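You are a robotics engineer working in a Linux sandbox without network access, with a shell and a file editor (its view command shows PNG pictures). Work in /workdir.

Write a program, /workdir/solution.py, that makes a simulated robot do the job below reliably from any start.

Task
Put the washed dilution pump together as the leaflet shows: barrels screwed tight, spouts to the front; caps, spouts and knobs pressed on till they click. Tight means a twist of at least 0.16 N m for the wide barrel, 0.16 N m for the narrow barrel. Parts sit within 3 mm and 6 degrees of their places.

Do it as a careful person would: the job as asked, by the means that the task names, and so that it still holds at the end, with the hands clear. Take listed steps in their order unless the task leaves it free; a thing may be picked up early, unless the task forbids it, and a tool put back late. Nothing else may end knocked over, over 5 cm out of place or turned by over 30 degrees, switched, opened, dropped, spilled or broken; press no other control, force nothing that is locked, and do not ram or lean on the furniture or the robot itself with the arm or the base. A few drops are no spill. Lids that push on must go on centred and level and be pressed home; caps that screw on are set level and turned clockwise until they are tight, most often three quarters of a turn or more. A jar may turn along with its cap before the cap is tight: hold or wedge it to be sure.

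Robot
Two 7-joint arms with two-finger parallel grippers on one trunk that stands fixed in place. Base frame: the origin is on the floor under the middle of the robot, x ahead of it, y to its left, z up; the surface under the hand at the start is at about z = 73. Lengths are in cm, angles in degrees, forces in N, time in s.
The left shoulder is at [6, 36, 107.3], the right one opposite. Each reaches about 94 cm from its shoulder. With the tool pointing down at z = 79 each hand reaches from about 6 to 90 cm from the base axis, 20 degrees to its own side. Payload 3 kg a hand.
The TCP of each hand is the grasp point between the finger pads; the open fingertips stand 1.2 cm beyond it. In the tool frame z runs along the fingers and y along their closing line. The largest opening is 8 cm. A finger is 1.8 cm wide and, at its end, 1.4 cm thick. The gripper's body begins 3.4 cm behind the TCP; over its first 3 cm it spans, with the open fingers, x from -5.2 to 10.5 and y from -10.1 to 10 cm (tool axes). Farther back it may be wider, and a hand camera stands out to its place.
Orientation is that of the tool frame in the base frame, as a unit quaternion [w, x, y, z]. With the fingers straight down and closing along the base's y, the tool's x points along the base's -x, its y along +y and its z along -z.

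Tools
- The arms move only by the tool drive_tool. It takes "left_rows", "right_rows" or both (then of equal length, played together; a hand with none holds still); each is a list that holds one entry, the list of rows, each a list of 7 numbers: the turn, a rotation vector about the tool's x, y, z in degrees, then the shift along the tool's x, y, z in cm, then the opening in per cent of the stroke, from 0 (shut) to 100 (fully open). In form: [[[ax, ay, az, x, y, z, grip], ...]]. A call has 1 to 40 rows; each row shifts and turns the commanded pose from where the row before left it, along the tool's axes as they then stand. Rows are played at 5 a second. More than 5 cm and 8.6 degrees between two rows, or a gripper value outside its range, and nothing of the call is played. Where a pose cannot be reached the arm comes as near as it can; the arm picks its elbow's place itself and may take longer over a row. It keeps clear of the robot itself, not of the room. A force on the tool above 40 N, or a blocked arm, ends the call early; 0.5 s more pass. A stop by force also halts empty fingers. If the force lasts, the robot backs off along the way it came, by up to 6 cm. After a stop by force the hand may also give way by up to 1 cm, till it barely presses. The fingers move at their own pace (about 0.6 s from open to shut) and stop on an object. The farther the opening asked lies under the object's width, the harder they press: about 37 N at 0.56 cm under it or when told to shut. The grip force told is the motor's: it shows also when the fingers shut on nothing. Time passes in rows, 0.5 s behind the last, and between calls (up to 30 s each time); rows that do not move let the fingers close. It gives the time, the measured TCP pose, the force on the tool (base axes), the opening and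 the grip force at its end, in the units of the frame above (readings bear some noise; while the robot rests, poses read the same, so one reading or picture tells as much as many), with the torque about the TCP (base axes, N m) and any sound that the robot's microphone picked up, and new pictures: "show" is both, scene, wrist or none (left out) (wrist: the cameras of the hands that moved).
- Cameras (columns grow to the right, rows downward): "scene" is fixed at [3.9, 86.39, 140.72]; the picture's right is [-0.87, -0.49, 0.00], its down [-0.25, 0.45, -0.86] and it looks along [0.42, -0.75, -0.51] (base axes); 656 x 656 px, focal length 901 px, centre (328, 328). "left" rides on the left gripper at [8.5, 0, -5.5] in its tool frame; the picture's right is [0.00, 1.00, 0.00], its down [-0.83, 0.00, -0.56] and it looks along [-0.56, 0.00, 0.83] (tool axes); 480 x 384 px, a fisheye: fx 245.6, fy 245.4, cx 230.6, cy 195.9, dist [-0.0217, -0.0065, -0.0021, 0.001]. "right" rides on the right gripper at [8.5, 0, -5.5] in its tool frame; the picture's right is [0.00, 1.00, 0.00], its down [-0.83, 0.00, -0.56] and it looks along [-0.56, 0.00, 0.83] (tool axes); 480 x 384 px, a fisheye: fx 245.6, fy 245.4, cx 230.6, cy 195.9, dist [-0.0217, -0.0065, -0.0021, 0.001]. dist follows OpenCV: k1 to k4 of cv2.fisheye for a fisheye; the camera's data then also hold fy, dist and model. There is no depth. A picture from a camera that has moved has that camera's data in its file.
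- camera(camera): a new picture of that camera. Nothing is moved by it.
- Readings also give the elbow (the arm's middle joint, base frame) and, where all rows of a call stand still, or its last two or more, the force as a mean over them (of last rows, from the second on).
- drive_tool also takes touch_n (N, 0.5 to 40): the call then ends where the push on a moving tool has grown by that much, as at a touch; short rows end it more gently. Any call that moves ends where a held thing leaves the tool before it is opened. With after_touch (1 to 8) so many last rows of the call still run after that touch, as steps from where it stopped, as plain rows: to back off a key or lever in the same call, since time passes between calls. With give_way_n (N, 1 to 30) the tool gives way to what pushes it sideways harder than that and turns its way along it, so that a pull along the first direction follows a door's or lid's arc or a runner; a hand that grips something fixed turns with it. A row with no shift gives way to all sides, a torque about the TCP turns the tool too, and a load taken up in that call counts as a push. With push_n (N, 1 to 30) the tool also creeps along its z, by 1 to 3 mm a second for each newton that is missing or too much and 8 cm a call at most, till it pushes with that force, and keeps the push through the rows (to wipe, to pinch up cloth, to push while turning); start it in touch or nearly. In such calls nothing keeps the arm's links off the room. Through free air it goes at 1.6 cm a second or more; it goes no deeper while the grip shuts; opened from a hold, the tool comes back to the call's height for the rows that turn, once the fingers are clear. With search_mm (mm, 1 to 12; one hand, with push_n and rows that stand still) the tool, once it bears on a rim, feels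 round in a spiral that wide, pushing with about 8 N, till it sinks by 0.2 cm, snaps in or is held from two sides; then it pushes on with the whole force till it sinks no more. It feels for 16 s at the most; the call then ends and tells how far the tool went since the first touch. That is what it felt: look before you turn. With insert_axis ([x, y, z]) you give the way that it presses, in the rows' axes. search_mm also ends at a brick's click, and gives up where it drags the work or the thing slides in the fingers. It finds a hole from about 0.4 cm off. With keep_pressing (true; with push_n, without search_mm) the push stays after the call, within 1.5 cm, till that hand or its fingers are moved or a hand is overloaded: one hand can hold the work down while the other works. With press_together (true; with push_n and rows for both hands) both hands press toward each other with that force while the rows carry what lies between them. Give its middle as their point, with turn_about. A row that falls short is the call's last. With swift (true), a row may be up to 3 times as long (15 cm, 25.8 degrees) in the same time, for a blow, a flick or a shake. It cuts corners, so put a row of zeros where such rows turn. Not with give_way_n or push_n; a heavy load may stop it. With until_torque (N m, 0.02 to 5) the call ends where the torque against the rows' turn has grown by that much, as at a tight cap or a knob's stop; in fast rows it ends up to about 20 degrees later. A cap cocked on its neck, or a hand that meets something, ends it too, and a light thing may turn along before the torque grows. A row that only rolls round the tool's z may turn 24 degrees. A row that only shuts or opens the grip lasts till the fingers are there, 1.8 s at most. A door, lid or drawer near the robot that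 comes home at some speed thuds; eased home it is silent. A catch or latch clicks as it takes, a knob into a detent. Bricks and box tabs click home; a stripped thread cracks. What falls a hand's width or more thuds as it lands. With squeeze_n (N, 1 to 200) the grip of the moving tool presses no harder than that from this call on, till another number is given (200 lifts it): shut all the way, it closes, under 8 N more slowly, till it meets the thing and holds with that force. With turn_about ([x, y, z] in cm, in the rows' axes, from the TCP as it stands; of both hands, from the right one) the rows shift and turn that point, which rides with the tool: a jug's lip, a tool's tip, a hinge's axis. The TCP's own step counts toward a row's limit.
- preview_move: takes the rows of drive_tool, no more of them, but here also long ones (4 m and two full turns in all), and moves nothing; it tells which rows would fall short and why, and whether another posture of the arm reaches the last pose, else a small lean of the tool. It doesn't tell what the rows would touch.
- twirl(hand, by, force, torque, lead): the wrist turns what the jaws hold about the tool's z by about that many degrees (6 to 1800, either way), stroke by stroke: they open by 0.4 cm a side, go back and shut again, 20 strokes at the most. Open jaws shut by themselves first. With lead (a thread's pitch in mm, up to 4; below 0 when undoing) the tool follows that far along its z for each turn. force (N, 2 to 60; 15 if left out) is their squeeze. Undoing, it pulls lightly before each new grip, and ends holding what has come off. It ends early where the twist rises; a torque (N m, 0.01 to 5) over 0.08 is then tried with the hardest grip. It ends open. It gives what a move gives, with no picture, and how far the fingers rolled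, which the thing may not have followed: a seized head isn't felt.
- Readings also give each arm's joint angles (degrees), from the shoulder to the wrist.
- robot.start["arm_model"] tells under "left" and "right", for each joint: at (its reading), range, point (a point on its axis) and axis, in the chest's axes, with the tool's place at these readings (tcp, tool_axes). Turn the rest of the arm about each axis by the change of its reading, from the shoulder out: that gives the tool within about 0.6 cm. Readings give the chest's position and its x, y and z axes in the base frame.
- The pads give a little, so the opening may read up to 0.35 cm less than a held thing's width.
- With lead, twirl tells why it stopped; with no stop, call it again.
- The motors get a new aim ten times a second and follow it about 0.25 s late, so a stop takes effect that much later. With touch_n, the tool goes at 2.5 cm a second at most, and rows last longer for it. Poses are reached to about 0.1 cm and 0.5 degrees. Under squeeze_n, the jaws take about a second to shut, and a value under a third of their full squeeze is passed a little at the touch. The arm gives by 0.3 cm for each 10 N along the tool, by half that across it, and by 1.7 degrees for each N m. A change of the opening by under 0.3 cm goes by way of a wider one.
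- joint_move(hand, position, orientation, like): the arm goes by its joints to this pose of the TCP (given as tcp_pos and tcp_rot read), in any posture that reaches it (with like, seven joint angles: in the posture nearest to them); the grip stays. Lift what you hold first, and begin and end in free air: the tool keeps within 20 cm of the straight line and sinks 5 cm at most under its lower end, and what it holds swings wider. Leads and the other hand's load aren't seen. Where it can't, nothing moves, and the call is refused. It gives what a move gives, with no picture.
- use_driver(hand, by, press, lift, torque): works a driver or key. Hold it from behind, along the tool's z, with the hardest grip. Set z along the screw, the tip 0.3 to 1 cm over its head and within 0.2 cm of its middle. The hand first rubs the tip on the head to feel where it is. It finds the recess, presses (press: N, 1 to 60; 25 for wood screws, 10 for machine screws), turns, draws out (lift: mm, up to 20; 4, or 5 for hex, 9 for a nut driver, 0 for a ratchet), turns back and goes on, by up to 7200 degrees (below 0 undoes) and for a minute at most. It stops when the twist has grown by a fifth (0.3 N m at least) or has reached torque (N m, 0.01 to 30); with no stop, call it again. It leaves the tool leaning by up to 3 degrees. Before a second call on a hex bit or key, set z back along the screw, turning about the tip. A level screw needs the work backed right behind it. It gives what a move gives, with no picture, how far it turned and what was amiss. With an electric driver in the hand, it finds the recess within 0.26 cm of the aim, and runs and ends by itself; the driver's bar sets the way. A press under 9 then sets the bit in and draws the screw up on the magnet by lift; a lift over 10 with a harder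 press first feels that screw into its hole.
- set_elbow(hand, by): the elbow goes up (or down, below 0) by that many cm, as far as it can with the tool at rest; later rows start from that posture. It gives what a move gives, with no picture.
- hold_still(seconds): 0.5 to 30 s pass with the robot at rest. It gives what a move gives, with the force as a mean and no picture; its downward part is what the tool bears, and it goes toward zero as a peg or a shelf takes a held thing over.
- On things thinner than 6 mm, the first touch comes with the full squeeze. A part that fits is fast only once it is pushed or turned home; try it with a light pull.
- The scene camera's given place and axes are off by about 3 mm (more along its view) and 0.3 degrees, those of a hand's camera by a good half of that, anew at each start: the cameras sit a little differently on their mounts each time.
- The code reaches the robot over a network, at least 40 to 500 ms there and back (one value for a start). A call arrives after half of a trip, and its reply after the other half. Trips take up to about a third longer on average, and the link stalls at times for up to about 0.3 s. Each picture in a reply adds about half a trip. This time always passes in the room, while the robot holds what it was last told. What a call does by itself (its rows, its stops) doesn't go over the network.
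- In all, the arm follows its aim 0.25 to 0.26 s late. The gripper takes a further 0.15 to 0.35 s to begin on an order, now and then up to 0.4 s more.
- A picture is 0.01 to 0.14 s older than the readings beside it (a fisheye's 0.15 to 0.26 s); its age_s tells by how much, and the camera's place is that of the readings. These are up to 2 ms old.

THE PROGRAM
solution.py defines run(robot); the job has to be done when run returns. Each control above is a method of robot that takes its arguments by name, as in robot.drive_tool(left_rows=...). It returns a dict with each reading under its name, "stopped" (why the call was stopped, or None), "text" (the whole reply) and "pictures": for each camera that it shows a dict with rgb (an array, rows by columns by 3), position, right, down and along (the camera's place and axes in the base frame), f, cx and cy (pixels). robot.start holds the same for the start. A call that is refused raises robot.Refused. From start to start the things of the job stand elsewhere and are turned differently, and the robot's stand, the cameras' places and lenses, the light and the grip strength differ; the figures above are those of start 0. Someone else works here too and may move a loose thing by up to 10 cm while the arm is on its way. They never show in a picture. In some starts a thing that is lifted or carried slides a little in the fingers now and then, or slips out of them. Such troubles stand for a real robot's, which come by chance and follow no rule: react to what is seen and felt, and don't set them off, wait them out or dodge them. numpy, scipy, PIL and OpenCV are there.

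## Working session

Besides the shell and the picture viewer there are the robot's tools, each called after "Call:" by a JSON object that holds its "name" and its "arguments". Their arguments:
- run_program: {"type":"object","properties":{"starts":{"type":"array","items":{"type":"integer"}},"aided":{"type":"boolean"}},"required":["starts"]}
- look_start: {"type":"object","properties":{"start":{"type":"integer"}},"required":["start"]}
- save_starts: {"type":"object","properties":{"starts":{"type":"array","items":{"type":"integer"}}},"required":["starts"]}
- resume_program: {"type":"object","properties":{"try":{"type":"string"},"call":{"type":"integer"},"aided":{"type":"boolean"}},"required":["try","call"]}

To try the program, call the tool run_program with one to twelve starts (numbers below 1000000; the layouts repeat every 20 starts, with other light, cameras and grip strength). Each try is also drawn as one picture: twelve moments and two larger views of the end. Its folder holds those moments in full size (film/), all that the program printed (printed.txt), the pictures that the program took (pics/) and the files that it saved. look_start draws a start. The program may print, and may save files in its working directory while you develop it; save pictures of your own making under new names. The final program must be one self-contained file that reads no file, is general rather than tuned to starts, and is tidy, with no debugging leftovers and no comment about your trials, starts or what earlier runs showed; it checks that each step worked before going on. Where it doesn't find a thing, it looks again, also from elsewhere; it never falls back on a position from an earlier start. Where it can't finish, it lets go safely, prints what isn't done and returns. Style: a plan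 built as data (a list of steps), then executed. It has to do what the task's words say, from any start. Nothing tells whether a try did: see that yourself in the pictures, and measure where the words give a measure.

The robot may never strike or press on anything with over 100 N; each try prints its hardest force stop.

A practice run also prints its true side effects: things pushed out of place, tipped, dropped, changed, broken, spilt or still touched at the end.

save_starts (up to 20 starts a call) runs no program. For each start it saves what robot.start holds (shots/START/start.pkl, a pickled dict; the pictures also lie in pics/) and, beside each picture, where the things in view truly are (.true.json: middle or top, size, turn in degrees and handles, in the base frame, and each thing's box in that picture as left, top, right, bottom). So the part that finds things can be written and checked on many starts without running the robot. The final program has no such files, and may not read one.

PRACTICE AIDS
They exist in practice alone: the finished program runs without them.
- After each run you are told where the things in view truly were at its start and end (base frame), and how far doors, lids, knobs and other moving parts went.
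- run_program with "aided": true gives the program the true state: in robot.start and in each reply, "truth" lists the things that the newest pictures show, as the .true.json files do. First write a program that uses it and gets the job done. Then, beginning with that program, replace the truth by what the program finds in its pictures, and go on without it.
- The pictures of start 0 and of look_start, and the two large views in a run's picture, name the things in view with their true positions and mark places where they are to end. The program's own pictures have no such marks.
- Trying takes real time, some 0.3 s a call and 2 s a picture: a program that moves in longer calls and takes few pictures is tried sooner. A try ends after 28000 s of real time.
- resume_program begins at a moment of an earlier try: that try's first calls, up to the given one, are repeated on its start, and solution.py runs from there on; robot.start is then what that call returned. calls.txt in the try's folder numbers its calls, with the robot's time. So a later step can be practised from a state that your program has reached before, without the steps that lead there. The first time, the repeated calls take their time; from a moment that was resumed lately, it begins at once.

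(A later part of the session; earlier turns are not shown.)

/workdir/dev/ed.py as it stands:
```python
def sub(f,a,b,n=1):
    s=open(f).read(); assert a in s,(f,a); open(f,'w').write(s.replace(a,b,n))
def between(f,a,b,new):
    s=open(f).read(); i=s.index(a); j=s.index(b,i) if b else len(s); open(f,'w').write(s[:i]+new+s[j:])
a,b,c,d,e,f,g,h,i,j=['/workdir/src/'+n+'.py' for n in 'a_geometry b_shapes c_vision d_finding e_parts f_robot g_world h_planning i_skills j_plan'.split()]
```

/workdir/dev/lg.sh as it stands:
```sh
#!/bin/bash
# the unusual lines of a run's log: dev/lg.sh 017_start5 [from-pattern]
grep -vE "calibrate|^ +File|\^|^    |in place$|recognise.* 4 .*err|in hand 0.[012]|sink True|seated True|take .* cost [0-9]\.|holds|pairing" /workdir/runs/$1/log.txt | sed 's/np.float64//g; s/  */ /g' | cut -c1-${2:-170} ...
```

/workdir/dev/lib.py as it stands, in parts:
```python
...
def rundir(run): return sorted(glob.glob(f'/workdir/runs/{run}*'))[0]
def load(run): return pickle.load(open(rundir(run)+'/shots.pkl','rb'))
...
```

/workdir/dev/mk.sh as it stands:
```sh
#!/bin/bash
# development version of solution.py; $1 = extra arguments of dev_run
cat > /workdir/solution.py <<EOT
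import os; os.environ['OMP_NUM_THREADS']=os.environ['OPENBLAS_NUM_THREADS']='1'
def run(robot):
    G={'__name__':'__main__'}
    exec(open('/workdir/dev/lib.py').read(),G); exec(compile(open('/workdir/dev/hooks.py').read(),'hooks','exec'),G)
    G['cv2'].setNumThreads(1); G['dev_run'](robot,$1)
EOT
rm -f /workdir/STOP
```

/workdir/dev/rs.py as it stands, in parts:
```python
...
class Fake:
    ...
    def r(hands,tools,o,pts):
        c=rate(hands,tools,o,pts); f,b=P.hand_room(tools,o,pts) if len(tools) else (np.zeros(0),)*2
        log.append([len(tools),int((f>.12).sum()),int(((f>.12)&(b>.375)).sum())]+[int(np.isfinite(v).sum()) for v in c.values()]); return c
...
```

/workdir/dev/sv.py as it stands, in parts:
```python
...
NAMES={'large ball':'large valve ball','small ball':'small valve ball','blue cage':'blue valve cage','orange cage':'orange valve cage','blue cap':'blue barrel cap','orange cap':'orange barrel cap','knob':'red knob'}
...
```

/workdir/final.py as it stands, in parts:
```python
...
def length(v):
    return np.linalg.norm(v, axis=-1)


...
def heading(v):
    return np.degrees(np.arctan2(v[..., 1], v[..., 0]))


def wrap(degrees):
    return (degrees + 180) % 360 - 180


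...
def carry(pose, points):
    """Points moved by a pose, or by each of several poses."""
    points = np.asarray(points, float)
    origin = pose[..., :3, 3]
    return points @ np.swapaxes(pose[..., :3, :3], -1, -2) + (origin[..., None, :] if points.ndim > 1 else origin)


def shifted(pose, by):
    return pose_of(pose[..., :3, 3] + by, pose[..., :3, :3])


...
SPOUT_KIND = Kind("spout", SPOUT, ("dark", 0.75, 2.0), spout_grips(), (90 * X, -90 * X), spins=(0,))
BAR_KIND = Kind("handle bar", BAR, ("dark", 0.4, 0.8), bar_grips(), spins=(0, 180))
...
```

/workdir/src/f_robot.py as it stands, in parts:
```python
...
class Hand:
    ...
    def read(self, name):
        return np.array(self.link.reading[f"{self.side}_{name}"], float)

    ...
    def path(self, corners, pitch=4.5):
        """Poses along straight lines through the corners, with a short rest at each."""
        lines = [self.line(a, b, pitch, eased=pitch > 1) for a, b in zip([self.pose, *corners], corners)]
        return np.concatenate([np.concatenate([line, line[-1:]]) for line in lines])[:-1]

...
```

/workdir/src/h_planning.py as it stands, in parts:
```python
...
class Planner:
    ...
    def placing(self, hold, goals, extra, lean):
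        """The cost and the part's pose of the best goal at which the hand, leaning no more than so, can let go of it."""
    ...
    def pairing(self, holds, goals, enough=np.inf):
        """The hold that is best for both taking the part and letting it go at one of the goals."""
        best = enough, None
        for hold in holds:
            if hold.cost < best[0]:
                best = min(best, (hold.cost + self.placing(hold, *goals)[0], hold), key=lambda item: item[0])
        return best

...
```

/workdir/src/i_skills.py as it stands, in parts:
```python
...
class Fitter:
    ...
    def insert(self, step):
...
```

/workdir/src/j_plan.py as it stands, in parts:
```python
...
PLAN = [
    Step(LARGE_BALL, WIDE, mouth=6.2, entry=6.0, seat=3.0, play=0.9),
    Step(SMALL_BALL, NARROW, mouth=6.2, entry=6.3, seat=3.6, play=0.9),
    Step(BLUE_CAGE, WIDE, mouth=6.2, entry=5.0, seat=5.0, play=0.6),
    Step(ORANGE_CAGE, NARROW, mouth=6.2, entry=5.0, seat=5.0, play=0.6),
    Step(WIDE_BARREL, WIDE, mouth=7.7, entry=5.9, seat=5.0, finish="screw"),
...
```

```bash
cd /workdir; grep -B6 -A3 "can't be put" runs/01[5-9]*/log.txt runs/020*/log.txt | sed 's/np.float64//g; s/  */ /g; s#runs/##; s#/log.txt##' | cut -c1-170 | tail -40; cat dev/rs.py | cut -c1-220 | head -50; grep -n "" runs/021_start205/calls.txt | sed -n '205,232p' | cut -c1-150
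```

```text
017_start5-[43 t130] large ball: in place
017_start5-[47 t137] recognise small ball 4 0.7s [(19, 'left'), (20, 'left')] ('at [ 65.76 -13.64 74.43] err [ 0.06 -0.04 0.03] tilt 0/0', (0.77))
017_start5-[47 t137] take left cost 5.4 tilt 0 yaw -5 pitch 0 w 1.2 [ 65.76 -13.64 75.1 ]
017_start5-[58 t160] in hand 1.62 [(22, 'left')] [-1.06 -0. 1.23] [0. 0. 0.] 0.19 at [ 53.73 -12.08 82.1 ] err [-0.97 -0.58 -1.2 ] tilt 0/4
017_start5-[61 t166] in hand 2.14 [(23, 'left')] [1.69 0. 1.32] [-0. 0. -0.] 0.45 at [ 53.02 -11.52 81.41] err [-0.58 -0.02 -2.59] tilt 0/5
017_start5-[64 t169] in hand 1.80 [(24, 'left')] [1.26 0.01 1.28] [ 0. 0. -0.] 0.45 at [ 53.44 -11.54 81.43] err [-1.76 0.06 -3.87] tilt 0/5
017_start5:[64 t169] the small ball can't be put there as it is held
017_start5-[67 t176] in hand 1.80 [(25, 'left')] [-0.61 0. 1.69] [ 0. 0. -0.] 0.10 at [ 40.84 -27.74 74.69] err [-1.16 0.06 -5.51] tilt 0/5
017_start5-[70 t181] in hand 0.03 [(26, 'left')] [ 0.02 -0. 0.01] [ 0. 0. -0.] -0.02 at [ 40.28 -27.73 76.35] err [-1.22 0.07 -5.55] tilt 0/5
017_start5-[77 t194] recognise small ball 4 0.6s [(27, 'left'), (28, 'left')] ('at [ 41.46 -27.79 73.63] err [ 0.06 -0.09 0.03] tilt 0/4', (0.97))
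--
020_start133-[324 t1034] recognise orange cap 13 2.0s [(81, 'right'), (82, 'right')] ('at [ 76.87 -16.5 74.49] err [-0.03 0. 0.09] tilt 2/0', 0.8)
020_start133-[324 t1034] pairing 0.0s inf False
020_start133-[324 t1034] no tumble
020_start133-[328 t1042] recognise orange cap 13 1.9s [(83, 'right'), (84, 'right')] ('at [ 76.83 -16.51 74.5 ] err [-0.07 -0.01 0.1 ] tilt 2/0', 0.86)
020_start133-[328 t1042] pairing 0.1s 12.3 True
020_start133-[328 t1042] take right cost 5.4 tilt 2 yaw 148 pitch 0 w 3.6 [ 76.83 -16.52 75.22]
020_start133:[335 t1057] the orange cap can't be put there as it is held
020_start133-[335 t1057] crossing 2.9s
020_start133-[339 t1071] in hand 0.0 [(86, 'right')] [0. 0. 0.] [0. 0. 0.] 0.53 at [40.01 -7.87 76.51] err [ 0.01 -0.07 0.01] tilt 0/1
020_start133-[342 t1078] left it
# restore a run's state offline
import sys; sys.path.insert(0,'/workdir/dev')
from sv import *
class Fake:
    Refused=Exception
    def __init__(s,st): s.start=st
def restore(run,k=-1):
    S=load(run); states,records=pickle.load(open(rundir(run)+'/states.pkl','rb')); st=states[k]
    F=Fitter(Fake(S[0]),PLAN); W=F.world
    W.leaflet=st.get('leaflet'); W.base,W.table,W.clutter,W.heights=st['base'],st['table'],st['clutter'],st['heights']; W.mats=[(MAT,m) for m in st['mats']]
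    for p,(a,b,c,d) in zip(W.parts,st['parts']): p.pose,p.last_seen,p.fitted,p.dropped=a,b,c,d
    cams=F.link.cameras
    for h,m in st['mounts'].items():
        cams[h]=Camera(S[0]['pictures'][h]); cams[h].correct(m)
    def V(idx): return [views_of([S[i]],cams,(h,))[0] for i,h in idx]
    return F,W,F.planner,S,V,states,records
def topmap(W,low,high,k=20,out='v/a.png',extra=()):
    im=np.zeros((int((high[0]-low[0])*k),int((high[1]-low[1])*k),3),np.uint8)
    def px(p): return (int((high[1]-p[1])*k),int((high[0]-p[0])*k))
    for p in W.clutter[np.argsort(W.clutter[:,2])]:
        c=int(np.clip((p[2]-W.table)*20+50,0,255)); cv2.circle(im,px(p),int(k*.45),(0,c//2,c),-1)
        if k>=20: cv2.putText(im,f'{p[2]-W.table:.0f}',(px(p)[0]-6,px(p)[1]+4),0,.35,(255,255,255))
    for s,P in W.solids()+W.mats+list(extra):
        for p in carry(P,s.skin): cv2.circle(im,px(p),1,(0,255,0),-1)
    cv2.imwrite(out,im)
SURVEYS={**{s:'014' for s in (1,3,4,6,7,10,11,12)},**{s:'015' for s in (13,15,16,17,18,19)},5:'017',0:'017',2:'016',8:'017',9:'017',14:'017'}
def survey_views(s):
    S=load(f'{SURVEYS[s]}_start{s}'); cams={}
    return S,views_of(S,cams)[2:14]
def true_things(s,k): return [t for t in start_truth(s) if t['name']==NAMES.get(k.name,k.name)]
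def save_world(W,f): pickle.dump((W.base,W.table,[m[1] for m in W.mats],W.clutter,W.heights,[p.pose for p in W.parts],W.leaflet),open(f,'wb'))
def load_world(s):
    S=load(f'{SURVEYS[s]}_start{s}'); F=Fitter(Fake(S[0]),PLAN); W=F.world
    W.base,W.table,m,W.clutter,W.heights,poses,W.leaflet=pickle.load(open(f'v/w{s}.pkl','rb')); W.mats=[(MAT,a) for a in m]
    for p,q in zip(W.parts,poses):
        if q is not None: W.put(p,q)
    return F,W,F.planner
def at_shot(F,S,i):
    F.link.reading.update({k:v for k,v in S[i].items() if k!='pictures'})
def true_world(s,upto=0):
    F,W,P=load_world(s)
    for p in W.parts:
        T=true_things(s,p.kind); T=min(T,key=lambda t:length(t['centre']-p.middle))
        if length(T['centre']-p.middle)>1.5 or abs(T['tilt']-tilt_of(p.pose))>12 and not p.kind.is_ball or p.kind.is_ball:
            R=turn(Z,T['yaw'])@turn(Y,T['tilt'])
            if p.kind is BAR_KIND: R=turn(Z,T['yaw'])
            W.put(p,pose_of(np.array(T['centre'])-R@p.kind.shape.middle,R))
    for step,p in list(zip(PLAN,W.parts))[:upto]: p.pose,p.fitted=W.base@step.home,True
    return F,W,P
def why(P,part,bold=False):
205:205 713.0 s drive_tool
206:206 715.0 s drive_tool
207:207 716.4 s joint_move
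208:208 717.3 s drive_tool
209:209 720.5 s joint_move
210:210 721.4 s drive_tool
211:211 728.0 s joint_move
212:212 729.0 s drive_tool
213:213 732.4 s drive_tool
214:214 734.3 s drive_tool
215:215 736.4 s drive_tool
216:216 737.5 s drive_tool
217:217 741.6 s joint_move
218:218 742.8 s drive_tool
219:219 743.6 s drive_tool
220:220 746.0 s drive_tool
221:221 747.2 s drive_tool
222:222 750.8 s drive_tool
223:223 753.8 s drive_tool
224:224 755.0 s drive_tool
225:225 758.0 s drive_tool
226:226 759.3 s drive_tool
227:227 761.5 s joint_move
228:228 762.5 s drive_tool
229:229 763.3 s drive_tool
230:230 766.5 s joint_move
231:231 767.3 s drive_tool
232:232 776.7 s joint_move
```

```bash
cd /workdir; cat > /tmp/e1.py <<'E'
exec(open('/workdir/dev/ed.py').read())
sub(h,'''                best = min(best, (hold.cost + self.placing(hold, *goals)[0], hold), key=lambda item: item[0])''','''                deeper = replace(hold, inside=shifted(hold.inside, -0.12 * Z))
                best = min(best, (hold.cost + self.placing(deeper, *goals)[0], hold), key=lambda item: item[0])''')
E
python3 /tmp/e1.py; dev/mk.sh
```

```text
(no output)
```

Call:
{"name": "run_program", "arguments": {"starts": [220,221,222,223,224,227,228,230], "aided": true}}

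```text
start 220: the program ran to its end; ended at 1171 s after 397 calls; force stops 0; side effects: none; picture: runs/022_start220/film.png
truly, at the start (base frame, cm): large valve ball middle [28.8, 16.4, 73.9], turned -174.0 degrees; blue valve cage middle [41.2, 9.0, 74.3], turned 38.0 degrees; wide plunger middle [34.2, 4.6, 77.7], turned -109.0 degrees; small valve ball middle [65.5, -14.4, 74.4], turned 41.0 degrees; orange valve cage middle [77.5, 8.6, 74.3], turned -55.0 degrees; narrow plunger middle [67.7, -17.9, 78.5], turned 176.0 degrees; handle bar middle [71.8, -24.2, 75.2], turned 176.0 degrees; wide barrel middle [59.5, 14.8, 78.0], turned -105.0 degrees; blue barrel cap middle [70.0, 16.5, 73.6], turned -97.0 degrees; spout middle [60.0, 26.3, 77.2], turned -180.0 degrees; red knob middle [55.1, 41.9, 73.9], turned 101.0 degrees; narrow barrel middle [76.2, -18.5, 78.0], turned 176.0 degrees; orange barrel cap middle [69.8, 1.3, 74.4], turned 45.0 degrees; spout middle [77.8, -10.0, 77.2], turned 176.0 degrees; red knob middle [69.0, -5.1, 74.7], turned 109.0 degrees; pink spray button middle [58.2, -38.1, 83.7], slid to -0.0 (shut 0.0, open 0.5)
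truly, at the end (base frame, cm): blue valve cage middle [54.6, -2.5, 79.3], turned 6.0 degrees; wide plunger middle [54.6, -2.5, 85.4], turned -84.0 degrees; orange valve cage middle [54.6, -11.5, 79.3], turned 180.0 degrees; narrow plunger middle [54.6, -11.5, 85.4], turned -179.0 degrees; handle bar middle [54.7, -7.0, 88.6], turned 90.0 degrees; wide barrel middle [54.6, -2.5, 82.3], turned 35.0 degrees; blue barrel cap middle [54.6, -2.5, 86.4], turned 174.0 degrees; spout middle [47.3, -2.5, 80.1], turned -90.0 degrees; red knob middle [54.6, -11.5, 90.0], turned -128.0 degrees; narrow barrel middle [54.6, -11.5, 82.3], turned 9.0 degrees; orange barrel cap middle [54.6, -11.5, 86.4], turned -13.0 degrees; spout middle [47.3, -11.5, 80.1], turned -91.0 degrees; red knob middle [54.6, -2.5, 90.0], turned -116.0 degrees; blue spray button middle [52.0, 45.0, 83.7], slid to -0.0 (shut 0.0, open 0.5); white spray button middle [51.3, -35.5, 83.9], slid to -0.0 (shut 0.0, open 0.5); blue spray head middle [52.0, 45.0, 80.5], turned 0.0 degrees
truly, parts that move: pink spray button slides from 0 (shut) to 5 (open) mm: -0 at the start, -0 to -0 on the way, -0 at the end; blue spray button slides from 0 (shut) to 5 (open) mm: -0 at the start, -0 to -0 on the way, -0 at the end; white spray button slides from 0 (shut) to 5 (open) mm: -0 at the start, -0 to -0 on the way, -0 at the end; flip lid of the solution bottle turns from 0 (shut) to 150 (open) degrees: -0 at the start, -0 to -0 on the way, -0 at the end; green spray button slides from 0 (shut) to 5 (open) mm: -0 at the start, -0 to -0 on the way, -0 at the end; purple spray button slides from 0 (shut) to 5 (open) mm: -0 at the start, -0 to -0 on the way, -0 at the end

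start 221: the program ran to its end; ended at 1145 s after 397 calls; force stops 0; side effects: none; picture: runs/022_start221/film.png
truly, at the start (base frame, cm): large valve ball middle [31.8, 33.5, 73.9], turned -68.0 degrees; blue valve cage middle [56.8, 11.9, 75.1], turned 167.0 degrees; wide plunger middle [46.9, 21.5, 78.5], turned 138.0 degrees; small valve ball middle [81.4, -0.7, 74.4], turned 130.0 degrees; orange valve cage middle [73.8, -10.6, 75.1], turned -73.0 degrees; narrow plunger middle [68.5, -17.1, 78.5], turned -179.0 degrees; handle bar middle [73.1, -23.0, 75.2], turned -179.0 degrees; wide barrel middle [61.8, 18.2, 78.0], turned -98.0 degrees; blue barrel cap middle [71.8, 10.1, 73.6], turned 87.0 degrees; spout middle [60.0, 26.3, 77.2], turned -180.0 degrees; red knob middle [53.5, 42.7, 73.9], turned -156.0 degrees; narrow barrel middle [77.0, -16.9, 78.0], turned -179.0 degrees; orange barrel cap middle [75.1, -30.8, 73.6], turned 61.0 degrees; spout middle [77.8, -8.3, 77.2], turned -179.0 degrees; red knob middle [80.8, 9.7, 73.9], turned 99.0 degrees; green spray button middle [63.0, 47.0, 83.9], slid to -0.0 (shut 0.0, open 0.5)
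truly, at the end (base frame, cm): blue valve cage middle [54.6, -2.5, 79.3], turned 82.0 degrees; wide plunger middle [54.6, -2.5, 85.4], turned -14.0 degrees; orange valve cage middle [54.5, -11.5, 79.3], turned 124.0 degrees; narrow plunger middle [54.5, -11.5, 85.4], turned 158.0 degrees; handle bar middle [54.5, -7.0, 88.6], turned -90.0 degrees; wide barrel middle [54.6, -2.5, 82.3], turned -30.0 degrees; blue barrel cap middle [54.6, -2.5, 86.4], turned 39.0 degrees; spout middle [47.3, -2.5, 80.1], turned -90.0 degrees; red knob middle [54.6, -11.5, 90.0], turned -52.0 degrees; narrow barrel middle [54.6, -11.5, 82.3], turned -122.0 degrees; orange barrel cap middle [54.6, -11.5, 86.4], turned -18.0 degrees; spout middle [47.3, -11.4, 80.1], turned -92.0 degrees; red knob middle [54.6, -2.5, 90.0], turned -17.0 degrees; blue spray button middle [52.1, 45.6, 83.7], slid to -0.0 (shut 0.0, open 0.5); white spray button middle [51.3, -35.5, 83.9], slid to -0.0 (shut 0.0, open 0.5); blue spray head middle [52.1, 45.6, 80.5], turned 4.0 degrees
truly, parts that move: green spray button slides from 0 (shut) to 5 (open) mm: -0 at the start, -0 to -0 on the way, -0 at the end; blue spray button slides from 0 (shut) to 5 (open) mm: -0 at the start, -0 to -0 on the way, -0 at the end; white spray button slides from 0 (shut) to 5 (open) mm: -0 at the start, -0 to -0 on the way, -0 at the end; flip lid of the solution bottle turns from 0 (shut) to 150 (open) degrees: -0 at the start, -0 to -0 on the way, -0 at the end; purple spray button slides from 0 (shut) to 5 (open) mm: -0 at the start, -0 to -0 on the way, -0 at the end

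start 222: the program ran to its end; ended at 1026 s after 314 calls; force stops 0; side effects: none; picture: runs/022_start222/film.png
truly, at the start (base frame, cm): large valve ball middle [62.6, 17.2, 74.7], turned 125.0 degrees; blue valve cage middle [75.7, 13.8, 74.3], turned -31.0 degrees; wide plunger middle [48.7, 21.8, 78.0], turned -20.0 degrees; small valve ball middle [67.5, 9.5, 73.6], turned -168.0 degrees; orange valve cage middle [73.4, 22.7, 74.3], turned 80.0 degrees; narrow plunger middle [73.0, -13.8, 78.5], turned 180.0 degrees; handle bar middle [77.5, -19.8, 75.2], turned 180.0 degrees; wide barrel middle [64.0, 22.7, 78.0], turned 180.0 degrees; blue barrel cap middle [45.4, 40.7, 73.6], turned -37.0 degrees; spout middle [65.0, 31.3, 77.2], turned 180.0 degrees; red knob middle [46.6, 28.6, 73.9], turned 36.0 degrees; narrow barrel middle [81.5, -13.8, 78.0], turned 180.0 degrees; orange barrel cap middle [59.6, -23.6, 73.6], turned 134.0 degrees; spout middle [82.5, -5.2, 77.2], turned 180.0 degrees; red knob middle [74.5, -9.0, 74.7], turned -9.0 degrees; white spray button middle [56.2, -30.5, 83.9], slid to -0.0 (shut 0.0, open 0.5)
truly, at the end (base frame, cm): wide plunger middle [59.6, 2.5, 85.4], turned 74.0 degrees; handle bar middle [59.6, -2.0, 88.6], turned -90.0 degrees; wide barrel middle [59.6, 2.5, 82.3], turned -175.0 degrees; blue barrel cap middle [59.6, 2.5, 86.4], turned 9.0 degrees; spout middle [52.2, 2.4, 80.1], turned -89.0 degrees; red knob middle [59.6, -6.5, 90.0], turned -101.0 degrees; narrow barrel middle [59.6, -6.5, 82.3], turned 8.0 degrees; orange barrel cap middle [59.6, -6.5, 86.4], turned 16.0 degrees; spout middle [52.2, -6.5, 80.1], turned -91.0 degrees; red knob middle [59.6, 2.5, 90.0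], turned 117.0 degrees; blue spray button middle [57.0, 50.0, 83.7], slid to -0.0 (shut 0.0, open 0.5); blue spray head middle [57.0, 50.0, 80.5], turned 0.0 degrees; white spray button middle [56.2, -30.5, 83.9], slid to -0.0 (shut 0.0, open 0.5); white spray head middle [56.2, -30.5, 80.7], turned 70.0 degrees; pink spray button middle [63.2, -33.2, 83.7], slid to -0.0 (shut 0.0, open 0.5); blue-topped spray bottle middle [57.0, 50.0, 77.6], turned 0.0 degrees
truly, parts that move: white spray button slides from 0 (shut) to 5 (open) mm: -0 at the start, -0 to -0 on the way, -0 at the end; blue spray button slides from 0 (shut) to 5 (open) mm: -0 at the start, -0 to -0 on the way, -0 at the end; pink spray button slides from 0 (shut) to 5 (open) mm: -0 at the start, -0 to -0 on the way, -0 at the end; green spray button slides from 0 (shut) to 5 (open) mm: -0 at the start, -0 to -0 on the way, -0 at the end; flip lid of the solution bottle turns from 0 (shut) to 150 (open) degrees: -0 at the start, -0 to -0 on the way, -0 at the end; dip tube of the white head turns from -32 (shut) to 32 (open) degrees: -0.1 at the start, -0.1 to -0.1 on the way, -0.1 at the end; purple spray button slides from 0 (shut) to 5 (open) mm: -0 at the start, -0 to -0 on the way, -0 at the end

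start 223: the program ran to its end; ended at 1066 s after 347 calls; force stops 0; side effects: none; picture: runs/022_start223/film.png
truly, at the start (base frame, cm): large valve ball middle [39.7, 11.3, 73.9], turned 3.0 degrees; blue valve cage middle [56.4, 36.5, 75.1], turned 101.0 degrees; wide plunger middle [41.0, 20.7, 77.7], turned -150.0 degrees; small valve ball middle [72.0, -2.1, 73.6], turned 43.0 degrees; orange valve cage middle [81.5, 5.4, 74.3], turned 79.0 degrees; narrow plunger middle [78.0, -18.8, 78.5], turned -180.0 degrees; handle bar middle [82.5, -24.8, 75.2], turned -180.0 degrees; wide barrel middle [71.2, 12.9, 78.0], turned -49.0 degrees; blue barrel cap middle [61.4, 8.4, 74.4], turned 88.0 degrees; spout middle [68.8, 24.9, 77.2], turned 180.0 degrees; red knob middle [56.2, 11.7, 74.7], turned -4.0 degrees; narrow barrel middle [86.5, -18.8, 78.0], turned -180.0 degrees; orange barrel cap middle [80.2, -31.3, 73.6], turned 171.0 degrees; spout middle [87.5, -10.2, 77.2], turned -180.0 degrees; red knob middle [81.8, -4.8, 74.7], turned 104.0 degrees; white spray button middle [61.3, -35.5, 83.9], slid to -0.0 (shut 0.0, open 0.5)
truly, at the end (base frame, cm): handle bar middle [64.6, -7.0, 88.6], turned 90.0 degrees; wide barrel middle [64.6, -2.5, 82.3], turned 86.0 degrees; blue barrel cap middle [64.6, -2.5, 86.4], turned -15.0 degrees; spout middle [57.3, -2.5, 80.1], turned -89.0 degrees; red knob middle [64.6, -2.5, 90.0], turned 25.0 degrees; narrow barrel middle [64.6, -11.5, 82.3], turned 137.0 degrees; orange barrel cap middle [64.6, -11.5, 86.4], turned 36.0 degrees; spout middle [57.3, -11.5, 80.1], turned -90.0 degrees; red knob middle [64.6, -11.5, 90.0], turned 61.0 degrees; blue spray button middle [62.0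, 45.0, 83.7], slid to -0.0 (shut 0.0, open 0.5); white spray button middle [61.3, -35.5, 83.9], slid to -0.0 (shut 0.0, open 0.5); blue spray head middle [62.0, 45.0, 80.5], turned 0.0 degrees; white spray head middle [61.3, -35.5, 80.7], turned 70.0 degrees; pink spray button middle [68.2, -38.1, 83.7], slid to -0.0 (shut 0.0, open 0.5); blue-topped spray bottle middle [62.0, 45.0, 77.6], turned 0.0 degrees; pink spray head middle [68.2, -38.1, 80.5], turned -140.0 degrees
truly, parts that move: white spray button slides from 0 (shut) to 5 (open) mm: -0 at the start, -0 to -0 on the way, -0 at the end; blue spray button slides from 0 (shut) to 5 (open) mm: -0 at the start, -0 to -0 on the way, -0 at the end; pink spray button slides from 0 (shut) to 5 (open) mm: -0 at the start, -0 to -0 on the way, -0 at the end; green spray button slides from 0 (shut) to 5 (open) mm: -0 at the start, -0 to -0 on the way, -0 at the end; flip lid of the solution bottle turns from 0 (shut) to 150 (open) degrees: -0 at the start, -0 to -0 on the way, -0 at the end; purple spray button slides from 0 (shut) to 5 (open) mm: -0 at the start, -0 to -0 on the way, -0 at the end; dip tube of the purple head turns from -32 (shut) to 32 (open) degrees: -0.1 at the start, -0.1 to -0.1 on the way, -0.1 at the end

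start 224: the program ran to its end; ended at 1126 s after 347 calls; force stops 0; side effects: none; picture: runs/022_start224/film.png
truly, at the start (base frame, cm): large valve ball middle [34.0, 27.1, 73.9], turned 132.0 degrees; blue valve cage middle [41.2, 18.0, 74.3], turned -36.0 degrees; wide plunger middle [58.2, 36.6, 78.5], turned 94.0 degrees; small valve ball middle [75.3, -0.3, 74.4], turned -153.0 degrees; orange valve cage middle [83.5, -14.8, 74.0], turned 82.0 degrees; narrow plunger middle [68.0, -18.8, 78.5], turned 180.0 degrees; handle bar middle [72.5, -24.8, 75.2], turned 180.0 degrees; wide barrel middle [62.2, 13.7, 78.0], turned -171.0 degrees; blue barrel cap middle [50.4, 37.2, 74.4], turned -76.0 degrees; spout middle [60.2, 25.2, 77.2], turned -179.0 degrees; red knob middle [79.8, 17.2, 73.9], turned -110.0 degrees; narrow barrel middle [76.5, -18.8, 78.0], turned 180.0 degrees; orange barrel cap middle [76.6, 9.7, 73.6], turned -94.0 degrees; spout middle [77.5, -10.2, 77.2], turned 180.0 degrees; red knob middle [66.5, -31.3, 73.9], turned 15.0 degrees; blue spray button middle [52.0, 45.0, 83.7], slid to -0.0 (shut 0.0, open 0.5)
truly, at the end (base frame, cm): blue valve cage middle [54.6, -2.5, 79.3], turned 153.0 degrees; wide plunger middle [54.6, -2.5, 85.4], turned 30.0 degrees; orange valve cage middle [54.6, -11.5, 79.3], turned -64.0 degrees; narrow plunger middle [54.6, -11.5, 85.4], turned 158.0 degrees; handle bar middle [54.6, -7.0, 88.6], turned 89.0 degrees; wide barrel middle [54.6, -2.5, 82.3], turned -9.0 degrees; blue barrel cap middle [54.6, -2.5, 86.4], turned -21.0 degrees; spout middle [47.3, -2.6, 80.1], turned -88.0 degrees; red knob middle [54.7, -2.5, 90.0], turned -121.0 degrees; narrow barrel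 middle [54.6, -11.5, 82.3], turned 139.0 degrees; orange barrel cap middle [54.6, -11.5, 86.4], turned 62.0 degrees; spout middle [47.3, -11.6, 80.1], turned -89.0 degrees; red knob middle [54.5, -11.6, 90.0], turned -155.0 degrees; blue spray button middle [52.0, 45.0, 83.7], slid to -0.0 (shut 0.0, open 0.5); white spray button middle [51.2, -35.5, 83.9], slid to -0.0 (shut 0.0, open 0.5); blue spray head middle [52.0, 45.0, 80.5], turned 0.0 degrees
truly, parts that move: blue spray button slides from 0 (shut) to 5 (open) mm: -0 at the start, -0 to -0 on the way, -0 at the end; white spray button slides from 0 (shut) to 5 (open) mm: -0 at the start, -0 to -0 on the way, -0 at the end; flip lid of the solution bottle turns from 0 (shut) to 150 (open) degrees: -0 at the start, -0 to -0 on the way, -0 at the end; green spray button slides from 0 (shut) to 5 (open) mm: -0 at the start, -0 to -0 on the way, -0 at the end; dip tube of the white head turns from -32 (shut) to 32 (open) degrees: -0.1 at the start, -0.1 to -0.1 on the way, -0.1 at the end; purple spray button slides from 0 (shut) to 5 (open) mm: -0 at the start, -0 to -0 on the way, -0 at the end; pink spray button slides from 0 (shut) to 5 (open) mm: -0 at the start, -0 to -0 on the way, -0 at the end

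start 227: the program ran to its end; ended at 1135 s after 338 calls; force stops 0; side effects: none; picture: runs/022_start227/film.png
truly, at the start (base frame, cm): large valve ball middle [46.7, 12.8, 73.9], turned -112.0 degrees; blue valve cage middle [31.5, 16.1, 74.3], turned -177.0 degrees; wide plunger middle [61.7, 27.4, 78.5], turned -178.0 degrees; small valve ball middle [68.9, -21.9, 74.4], turned -111.0 degrees; orange valve cage middle [73.2, -13.8, 75.1], turned -40.0 degrees; narrow plunger middle [73.0, -23.8, 78.5], turned 180.0 degrees; handle bar middle [77.5, -29.8, 75.2], turned 180.0 degrees; wide barrel middle [66.7, 4.3, 78.0], turned 160.0 degrees; blue barrel cap middle [44.5, 34.5, 73.6], turned 151.0 degrees; spout middle [65.0, 21.3, 77.2], turned 180.0 degrees; red knob middle [66.0, 15.7, 74.7], turned 157.0 degrees; narrow barrel middle [81.5, -23.8, 78.0], turned 180.0 degrees; orange barrel cap middle [75.0, 0.1, 73.6], turned -155.0 degrees; spout middle [82.5, -15.2, 77.2], turned 180.0 degrees; red knob middle [80.7, -7.2, 74.7], turned -91.0 degrees; white spray button middle [56.2, -40.5, 83.9], slid to -0.0 (shut 0.0, open 0.5)
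truly, at the end (base frame, cm): orange valve cage middle [59.6, -16.5, 79.3], turned 4.0 degrees; narrow plunger middle [59.6, -16.5, 85.4], turned -110.0 degrees; handle bar middle [59.6, -12.1, 88.6], turned 90.0 degrees; wide barrel middle [59.6, -7.5, 82.3], turned -177.0 degrees; blue barrel cap middle [59.6, -7.5, 86.4], turned -126.0 degrees; spout middle [52.2, -16.5, 80.1], turned -90.0 degrees; red knob middle [59.6, -7.5, 90.0], turned 8.0 degrees; narrow barrel middle [59.6, -16.5, 82.3], turned 36.0 degrees; orange barrel cap middle [59.6, -16.5, 86.4], turned -28.0 degrees; spout middle [52.2, -7.5, 80.1], turned -90.0 degrees; red knob middle [59.6, -16.5, 90.0], turned -99.0 degrees; white spray button middle [56.2, -40.5, 83.9], slid to -0.0 (shut 0.0, open 0.5); blue spray button middle [57.0, 40.0, 83.7], slid to -0.0 (shut 0.0, open 0.5); white spray head middle [56.2, -40.5, 80.7], turned 70.0 degrees; blue spray head middle [57.0, 40.0, 80.5], turned 0.0 degrees; pink spray button middle [63.2, -43.2, 83.7], slid to -0.0 (shut 0.0, open 0.5)
truly, parts that move: white spray button slides from 0 (shut) to 5 (open) mm: -0 at the start, -0 to -0 on the way, -0 at the end; blue spray button slides from 0 (shut) to 5 (open) mm: -0 at the start, -0 to -0 on the way, -0 at the end; green spray button slides from 0 (shut) to 5 (open) mm: -0 at the start, -0 to -0 on the way, -0 at the end; flip lid of the solution bottle turns from 0 (shut) to 150 (open) degrees: -0 at the start, -0 to -0 on the way, -0 at the end; purple spray button slides from 0 (shut) to 5 (open) mm: -0 at the start, -0 to -0 on the way, -0 at the end; pink spray button slides from 0 (shut) to 5 (open) mm: -0 at the start, -0 to -0 on the way, -0 at the end

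start 228: the program ran to its end; ended at 1282 s after 383 calls; force stops 1, the hardest at 40 N; side effects: none; picture: runs/022_start228/film.png
truly, at the start (base frame, cm): large valve ball middle [80.6, 7.8, 73.9], turned 149.0 degrees; blue valve cage middle [49.3, 40.8, 74.3], turned -84.0 degrees; wide plunger middle [59.6, 37.8, 78.5], turned -108.0 degrees; small valve ball middle [68.2, 0.5, 74.4], turned 29.0 degrees; orange valve cage middle [64.4, -31.5, 74.3], turned 123.0 degrees; narrow plunger middle [68.0, -18.8, 78.5], turned 180.0 degrees; handle bar middle [72.5, -24.8, 75.2], turned 180.0 degrees; wide barrel middle [62.5, 10.6, 78.0], turned 40.0 degrees; blue barrel cap middle [52.1, 28.0, 74.4], turned 119.0 degrees; spout middle [60.1, 26.3, 77.2], turned -174.0 degrees; red knob middle [49.4, 9.9, 74.7], turned -121.0 degrees; narrow barrel middle [76.5, -18.8, 78.0], turned 180.0 degrees; orange barrel cap middle [63.1, -8.8, 74.4], turned -69.0 degrees; spout middle [77.5, -10.2, 77.2], turned 180.0 degrees; red knob middle [81.1, -20.2, 74.7], turned 105.0 degrees; white spray button middle [51.2, -35.5, 83.9], slid to -0.0 (shut 0.0, open 0.5)
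truly, at the end (base frame, cm): blue valve cage middle [54.6, -2.6, 79.3], turned 142.0 degrees; wide plunger middle [54.5, -2.6, 85.4], turned -158.0 degrees; orange valve cage middle [54.6, -11.5, 79.3], turned 12.0 degrees; narrow plunger middle [54.5, -11.5, 85.4], turned 152.0 degrees; handle bar middle [54.5, -7.0, 88.6], turned 90.0 degrees; wide barrel middle [54.6, -2.5, 82.3], turned -36.0 degrees; blue barrel cap middle [54.6, -2.5, 86.4], turned 91.0 degrees; spout middle [47.2, -2.5, 80.1], turned -90.0 degrees; narrow barrel middle [54.6, -11.5, 82.3], turned -117.0 degrees; orange barrel cap middle [54.6, -11.5, 86.4], turned -66.0 degrees; spout middle [47.2, -11.5, 80.1], turned -91.0 degrees; red knob middle [54.5, -11.5, 90.0], turned -179.0 degrees; blue spray button middle [52.0, 45.0, 83.7], slid to -0.0 (shut 0.0, open 0.5); white spray button middle [51.2, -35.5, 83.9], slid to -0.0 (shut 0.0, open 0.5); blue spray head middle [52.0, 45.0, 80.5], turned 0.0 degrees; white spray head middle [51.2, -35.5, 80.7], turned 70.0 degrees
truly, parts that move: white spray button slides from 0 (shut) to 5 (open) mm: -0 at the start, -0 to -0 on the way, -0 at the end; blue spray button slides from 0 (shut) to 5 (open) mm: -0 at the start, -0 to -0 on the way, -0 at the end; flip lid of the solution bottle turns from 0 (shut) to 150 (open) degrees: -0 at the start, -0 to -0 on the way, -0 at the end; green spray button slides from 0 (shut) to 5 (open) mm: -0 at the start, -0 to -0 on the way, -0 at the end; dip tube of the blue head turns from -32 (shut) to 32 (open) degrees: -0.1 at the start, -0.1 to -0.1 on the way, -0.1 at the end; purple spray button slides from 0 (shut) to 5 (open) mm: -0 at the start, -0 to -0 on the way, -0 at the end

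start 230: the program ran to its end; ended at 1315 s after 367 calls; force stops 0; side effects: none; picture: runs/022_start230/film.png
truly, at the start (base frame, cm): large valve ball middle [37.2, 23.1, 73.9], turned -135.0 degrees; blue valve cage middle [71.9, 16.4, 74.3], turned -162.0 degrees; wide plunger middle [44.1, 17.6, 78.1], turned 18.0 degrees; small valve ball middle [60.9, -30.8, 73.6], turned -42.0 degrees; orange valve cage middle [74.0, 9.6, 74.3], turned 142.0 degrees; narrow plunger middle [68.0, -18.8, 78.5], turned -180.0 degrees; handle bar middle [72.5, -24.8, 75.2], turned -180.0 degrees; wide barrel middle [57.3, 14.0, 78.0], turned -79.0 degrees; blue barrel cap middle [45.5, 35.8, 74.3], turned -126.0 degrees; spout middle [60.0, 26.3, 77.2], turned -180.0 degrees; red knob middle [51.3, 40.2, 74.0], turned -172.0 degrees; narrow barrel middle [76.5, -18.8, 78.0], turned -180.0 degrees; orange barrel cap middle [81.0, -1.1, 74.4], turned 103.0 degrees; spout middle [77.5, -10.2, 77.2], turned -180.0 degrees; red knob middle [71.1, -13.1, 74.7], turned 160.0 degrees; white spray button middle [51.3, -35.5, 83.9], slid to -0.0 (shut 0.0, open 0.5)
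truly, at the end (base frame, cm): blue valve cage middle [54.6, -2.5, 79.3], turned -87.0 degrees; wide plunger middle [54.6, -2.5, 85.4], turned -163.0 degrees; orange valve cage middle [54.5, -11.5, 79.3], turned 18.0 degrees; narrow plunger middle [54.6, -11.5, 85.4], turned -137.0 degrees; handle bar middle [54.6, -7.0, 88.6], turned -90.0 degrees; wide barrel middle [54.6, -2.5, 82.3], turned -123.0 degrees; blue barrel cap middle [54.6, -2.5, 86.4], turned -133.0 degrees; red knob middle [54.6, -11.5, 90.0], turned -90.0 degrees; narrow barrel middle [54.6, -11.5, 82.3], turned -136.0 degrees; orange barrel cap middle [54.6, -11.5, 86.4], turned -111.0 degrees; spout middle [47.2, -11.5, 80.1], turned -90.0 degrees; red knob middle [54.6, -2.5, 90.0], turned -68.0 degrees; blue spray button middle [52.0, 45.0, 83.7], slid to -0.0 (shut 0.0, open 0.5); white spray button middle [51.3, -35.5, 83.9], slid to -0.0 (shut 0.0, open 0.5); blue spray head middle [52.0, 45.0, 80.5], turned 0.0 degrees; white spray head middle [51.3, -35.5, 80.7], turned 70.0 degrees
truly, parts that move: white spray button slides from 0 (shut) to 5 (open) mm: -0 at the start, -0 to -0 on the way, -0 at the end; blue spray button slides from 0 (shut) to 5 (open) mm: -0 at the start, -0 to -0 on the way, -0 at the end; flip lid of the solution bottle turns from 0 (shut) to 150 (open) degrees: -0 at the start, -0 to -0 on the way, -0 at the end; green spray button slides from 0 (shut) to 5 (open) mm: -0 at the start, -0 to -0 on the way, -0 at the end; purple spray button slides from 0 (shut) to 5 (open) mm: -0 at the start, -0 to -0 on the way, -0 at the end
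```

```bash
cd /workdir; for s in 220 221 222 223 224 227 228 230; do echo "== $s"; dev/lg.sh 022_start$s 200 | grep -vE "recognise .* 13 .*err \[ ?-?0\.[01][0-9]* +-?0\.[01][0-9]* +-?0\.[012]|survey [0-9]+s base|crossing"; done
```

```text
== 220
[45 t135] take right cost 11.7 tilt 15 yaw 160 pitch 15 w 1.2 [ 65.44 -14.26 75.31]
[171 t626] seated False [(54, 'right')] 0.10 at [ 54.54 -11.44 85.42] err [-0.06 0.06 0.02] tilt 0/0
[219 t724] recognise spout 13 3.4s [(66, 'left'), (67, 'left')] ('at [59.96 26.34 77.2 ] err [-0.04 0.04 0. ] tilt 4/4', 0.56)
[239 t774] take left cost 13.1 tilt 48 yaw 111 pitch 44 w 0.5 [77.8 -9.57 80.16]
[271 t870] base 0.35->0.35 True [0. 0. 0.] [(79, 'right')]
[289 t910] base 0.31->0.31 True [0. 0. 0.] [(84, 'right')]
[294 t920] base 0.33->0.33 True [0. 0. 0.] [(85, 'right')]
[299 t933] choose 8s stand
[299 t933] take left cost 13.8 tilt 17 yaw -102 pitch 165 w 2.1 [54.98 41.56 74.65]
[312 t969] left it
[316 t976] choose 6s stand
[326 t1002] left it
[330 t1008] recognise knob 13 1.6s [(94, 'left'), (95, 'left')] ('at [38.2 14.2 74.06] err [-0. 0. 0.16] tilt 180/180', 0.65)
[330 t1008] choose 4s stand
[341 t1042] left it
[346 t1049] choose 3s stand
[346 t1049] take left cost 13.1 tilt 5 yaw 119 pitch 90 w 2.1 [36.5 -1.99 74.39]
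[358 t1083] left it
[365 t1102] choose 6s stand
[377 t1132] left it
[396 t1171] the pump is put together
[397 t1171] cpu 161 MB 420
== 221
[47 t141] take left cost 11.3 tilt 30 yaw -199 pitch 30 w 1.2 [81.29 -0.8 75.43]
[211 t686] take right cost 12.8 tilt 17 yaw -106 pitch 15 w 3.6 [ 75.2 -30.37 74.73]
[232 t750] choose 4s direct
[309 t939] choose 2s stand
[309 t939] take left cost 13.0 tilt 15 yaw -105 pitch 165 w 2.1 [53.45 42.59 74.67]
[322 t968] left it
[326 t975] choose 4s stand
[336 t1002] left it
[340 t1008] choose 4s stand
[353 t1043] left it
[358 t1051] choose 5s stand
[358 t1051] take right cost 11.0 tilt 6 yaw 189 pitch 75 w 2.1 [36.46 -1.99 74.42]
[375 t1103] left it
[381 t1112] recognise knob 13 1.6s [(101, 'right'), (102, 'right')] ('at [35.9 -9.12 74.06] err [-0. -0.02 0.16] tilt 1/0', 0.69)
[396 t1144] the pump is put together
[397 t1144] cpu 151 MB 421
== 222
[178 t656] recognise blue cap 13 2.1s [(55, 'left'), (56, 'left')] ('at [45.4 40.53 73.75] err [-0. -0.17 0.15] tilt 1/0', 0.79)
[221 t776] recognise spout 13 3.4s [(65, 'left'), (66, 'left')] ('at [65.04 31.1 77.16] err [ 0.04 -0.2 -0.04] tilt 5/4', 0.58)
[242 t836] take right cost 20.1 tilt 20 yaw -111 pitch 20 w 0.5 [82.47 -4.97 80.21]
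[289 t965] base 0.30->0.30 True [0. 0. 0.] [(83, 'right')]
[293 t974] base 0.33->0.33 True [0. 0. 0.] [(84, 'right')]
[307 t1010] base 0.34->0.34 True [0. 0. 0.] [(88, 'left')]
[312 t1021] base 0.33->0.33 True [0. 0. 0.] [(89, 'left')]
[313 t1026] the pump is put together
[314 t1026] cpu 113 MB 375
== 223
[44 t137] recognise small ball 13 0.6s [(19, 'left'), (20, 'left')] ('at [71.97 -2.1 73.65] err [-0.03 0. 0.05] tilt 0/0', 1.07)
[44 t137] take right cost 12.8 tilt 15 yaw -27 pitch 15 w 1.2 [71.97 -2.1 74.51]
[122 t399] recognise narrow barrel 13 1.2s [(40, 'right'), (41, 'right')] ('at [ 86.5 -18.81 78.11] err [-0. -0.01 0.11] tilt 0/0', 0.48)
[209 t704] recognise orange cap 13 2.0s [(61, 'right'), (62, 'right')] ('at [ 80.09 -31.09 73.9 ] err [-0.11 0.21 0.3 ] tilt 3/0', 0.72)
[209 t704] choose 7s stand
[225 t753] left it
[272 t874] take right cost 23.9 tilt 22 yaw -108 pitch 20 w 0.5 [87.5 -9.79 80.08]
[291 t942] recognise handle bar 13 2.1s [(81, 'right'), (82, 'right')] ('at [ 82.45 -24.8 75.26] err [-0.05 -0. 0.06] tilt 1/0', 0.61)
[331 t1028] take left cost 20.2 tilt 45 yaw 131 pitch 45 w 2.1 [81.8 -4.79 75.51]
[346 t1066] the pump is put together
[347 t1066] cpu 148 MB 382
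== 224
[82 t234] choose 1s stand
[82 t234] take right cost 15.7 tilt 13 yaw -15 pitch 120 w 2.1 [ 83.53 -14.69 74.44]
[96 t272] left it
[100 t280] choose 15s stand
[100 t280] take right cost 11.5 tilt 1 yaw -8 pitch 105 w 2.1 [ 40.24 -27.71 74.27]
[112 t320] left it
[116 t328] take left cost 10.3 tilt 40 yaw -60 pitch 30 w 1.2 [ 37.81 -22.73 74.64]
[207 t760] seated False [(63, 'right')] 0.03 at [ 54.62 -11.47 85.37] err [ 0.02 0.03 -0.03] tilt 0/0
[253 t870] recognise spout 13 3.2s [(75, 'left'), (76, 'left')] ('at [60.35 25.4 77.09] err [ 0.15 -0. -0.01] tilt 7/8', 0.5)
[304 t1022] base 0.32->0.32 True [0. 0. 0.] [(88, 'right')]
[331 t1083] take right cost 11.0 tilt 13 yaw -105 pitch 15 w 2.1 [ 66.5 -31.26 74.72]
[346 t1126] the pump is put together
[347 t1126] cpu 135 MB 386
== 227
[91 t246] SLID [(33, 'right')] [-0.03 -0.02 0.32] [0. 2.3 0. ] 0.78 at [ 59.55 -16.57 83.06] err [ 0.05 0.03 -0.04] tilt 2/1
[166 t610] the narrow plunger slipped from the fingers
[170 t616] recognise narrow plunger 18 7.9s [(54, 'right'), (55, 'right')] NO
[172 t631] recognise narrow plunger 18 11.0s [(54, 'right'), (55, 'right'), (56, 'right')] NO
[174 t645] recognise narrow plunger 18 11.1s [(55, 'right'), (56, 'right'), (57, 'right')] ('at [ 65.37 -20.06 77.12] err [-0.13 -0.06 0.02] tilt 60/60', 0.34)
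[178 t664] recognise narrow plunger 18 11.6s [(56, 'right'), (57, 'right'), (58, 'right')] ('at [ 65.39 -20.04 77.15] err [-0.11 -0.04 0.05] tilt 60/60', 0.36)
[178 t664] choose 2s relay
[194 t720] PASSED to left pitch 0 opening 0.97
[237 t847] SLID [(72, 'left')] [-0.14 0.03 0.57] [-0.2 -1.4 -0.1] 0.87 at [ 59.56 -16.62 92.9 ] err [ 0.06 -0.02 0.2 ] tilt 1/1
[270 t945] choose 4s direct
[289 t1012] recognise handle bar 13 2.0s [(86, 'right'), (87, 'right')] ('at [ 77.4 -29.86 75.2 ] err [-0.1 -0.06 0. ] tilt 1/0', 0.64)
[337 t1135] the pump is put together
[338 t1135] cpu 190 MB 398
== 228
[64 t194] recognise blue cage 13 3.9s [(25, 'left'), (26, 'left')] ('at [49.28 40.8 74.45] err [-0.02 0. 0.15] tilt 130/128', 0.64)
[64 t194] choose 14s stand
[64 t194] take left cost 17.9 tilt 5 yaw -90 pitch 135 w 3.1 [47.63 40.19 74.4 ]
[78 t246] left it
[83 t255] choose 10s stand
[83 t255] take left cost 12.2 tilt 42 yaw -89 pitch 90 w 3.1 [37.65 1.36 74.6 ]
[94 t296] left it
[101 t315] choose 8s stand
[101 t315] take right cost 13.3 tilt 14 yaw 130 pitch 120 w 3.1 [38.83 11.61 75.19]
[112 t356] left it
[138 t433] take right cost 12.4 tilt 28 yaw -71 pitch 30 w 1.2 [ 64.36 -31.54 76.05]
[325 t1138] recognise handle bar 13 2.1s [(88, 'right'), (89, 'right')] ('at [ 72.43 -24.86 75.2 ] err [-0.07 -0.06 -0. ] tilt 0/0', 0.66)
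[335 t1169] base 0.34->0.34 True [0. 0. 0.] [(91, 'right')]
[347 t1193] recognise knob 13 1.9s [(93, 'right'), (94, 'right')] ('at [49.4 9.89 74.76] err [ 0. -0.01 0.06] tilt 3/0', 0.61)
[358 t1225] base 0.33->0.33 True [0. 0. 0.] [(96, 'right')]
[364 t1238] base 0.30->0.30 True [0. 0. 0.] [(97, 'right')]
[382 t1281] the pump is put together
[383 t1281] cpu 164 MB 388
== 230
[26 t116] recognise large ball 13 0.9s [(13, 'left'), (14, 'left')] ('at [37.17 23.1 73.91] err [-0.03 -0. 0.01] tilt 0/0', 0.93)
[48 t172] take right cost 10.8 tilt 15 yaw -95 pitch 15 w 1.2 [ 60.78 -30.82 74.47]
[169 t680] SLID [(54, 'right')] [-0.18 0.02 0.07] [ 0. -7.7 0. ] 0.49 at [ 54.58 -11.24 94.25] err [-0.02 0.36 -0.05] tilt 8/5
[224 t873] recognise spout 13 3.2s [(67, 'left'), (68, 'left')] ('at [60.02 26.3 77.13] err [ 0.02 0. -0.07] tilt 5/4', 0.5)
[224 t873] choose 4s direct
[244 t934] recognise spout 13 14.6s [(72, 'left'), (73, 'left')] ('at [ 77.81 -10.26 76.97] err [ 0.31 -0.06 -0.23] tilt 6/4', 0.44)
[244 t934] take left cost 13.0 tilt 50 yaw 108 pitch 44 w 0.5 [77.77 -9.76 79.96]
[292 t1094] base 0.33->0.33 True [0. 0. 0.] [(85, 'right')]
[301 t1118] recognise knob 13 1.6s [(87, 'left'), (88, 'left')] ('at [51.3 40.17 74.09] err [ 0. -0.03 0.09] tilt 84/83', 0.61)
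[303 t1125] recognise knob 13 2.1s [(87, 'left'), (88, 'left'), (89, 'left')] ('at [51.3 40.14 74.16] err [ 0. -0.06 0.16] tilt 85/83', 0.61)
[303 t1125] choose 5s stand
[303 t1125] take left cost 18.1 tilt 0 yaw 42 pitch 85 w 2.534143151914315 [52.3 38.37 75.08]
[310 t1154] the fingers did not get the knob
[317 t1169] choose 4s stand
[317 t1169] take left cost 12.3 tilt 30 yaw -96 pitch 103 w 2.536554340989042 [57.38 41.09 74.58]
[325 t1194] the fingers did not get the knob
[333 t1214] choose 6s stand
[333 t1214] take left cost 14.1 tilt 0 yaw -5 pitch 87 w 2.1439638663474554 [57.26 40.06 75.08]
[346 t1254] left it
[350 t1262] recognise knob 13 1.6s [(100, 'left'), (101, 'left')] ('at [72.3 9.01 74.02] err [-0. 0.01 0.02] tilt 77/83', 0.47)
[359 t1292] base 0.30->0.30 True [0. 0. 0.] [(103, 'left')]
[366 t1314] the pump is put together
[367 t1314] cpu 155 MB 395
```

```bash
cd /workdir; grep -n "40\b.*N\|force stop\|above 40\|over 40" runs/022_start228/spy.txt | cut -c1-400 | head -5; cat > /workdir/end.py <<'E'
# the last true place of every part of a run, in the base's frame
import sys; sys.path.insert(0,'/workdir/dev')
from rs import *
for run in sys.argv[1:]:
    S=load(run); states,_=pickle.load(open(rundir(run)+'/states.pkl','rb')); B=states[-1]['base']; bad=[]
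    for step in PLAN:
        home=B@step.home; mid=carry(home,step.kind.shape.middle); name=NAMES.get(step.kind.name,step.kind.name)
        seen=[(k,t) for k,r in enumerate(S) for t in r.get('truth') or [] if t['name']==name and length(np.array(t['centre'])-mid)<2.5]
        if not seen: bad.append(f'{step.kind.name}: never seen near'); continue
        k,t=seen[-1]; e=np.array(t['centre'])-mid; yaw=wrap(t['yaw']+90-heading(B[:3,0])) if step.kind is SPOUT_KIND else 0
        if length(e)>.25 or (t['tilt']>4 and not step.kind.is_ball and not (step.kind is BAR_KIND and t['tilt']>176)) or abs(yaw)>4: bad.append(f"{step.kind.name} {e} tilt {t['tilt']} yaw {yaw:.0f} shot {k}/{len(S)}")
    print(run,'OK' if not bad else bad)
E
OMP_NUM_THREADS=1 python3 end.py 022_start22{0,1,2,3,4,7,8} 022_start230
```

```text
60:49 t162.8 [358] drive_tool {'left_rows': 1} l [68.16, 0.38, 75.06] F[-0.5, 0.3, -0.1] T[-0.01, 0.01, -0.01] o1.45 g3.8 stopped in row 1 (left hand): the force on the tool passed its limit at 40 N (the readings are from after the stop); the commanded pose is now the measured one
022_start220 OK
022_start221 OK
022_start222 OK
022_start223 OK
022_start224 OK
022_start227 OK
022_start228 OK
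022_start230 OK
```

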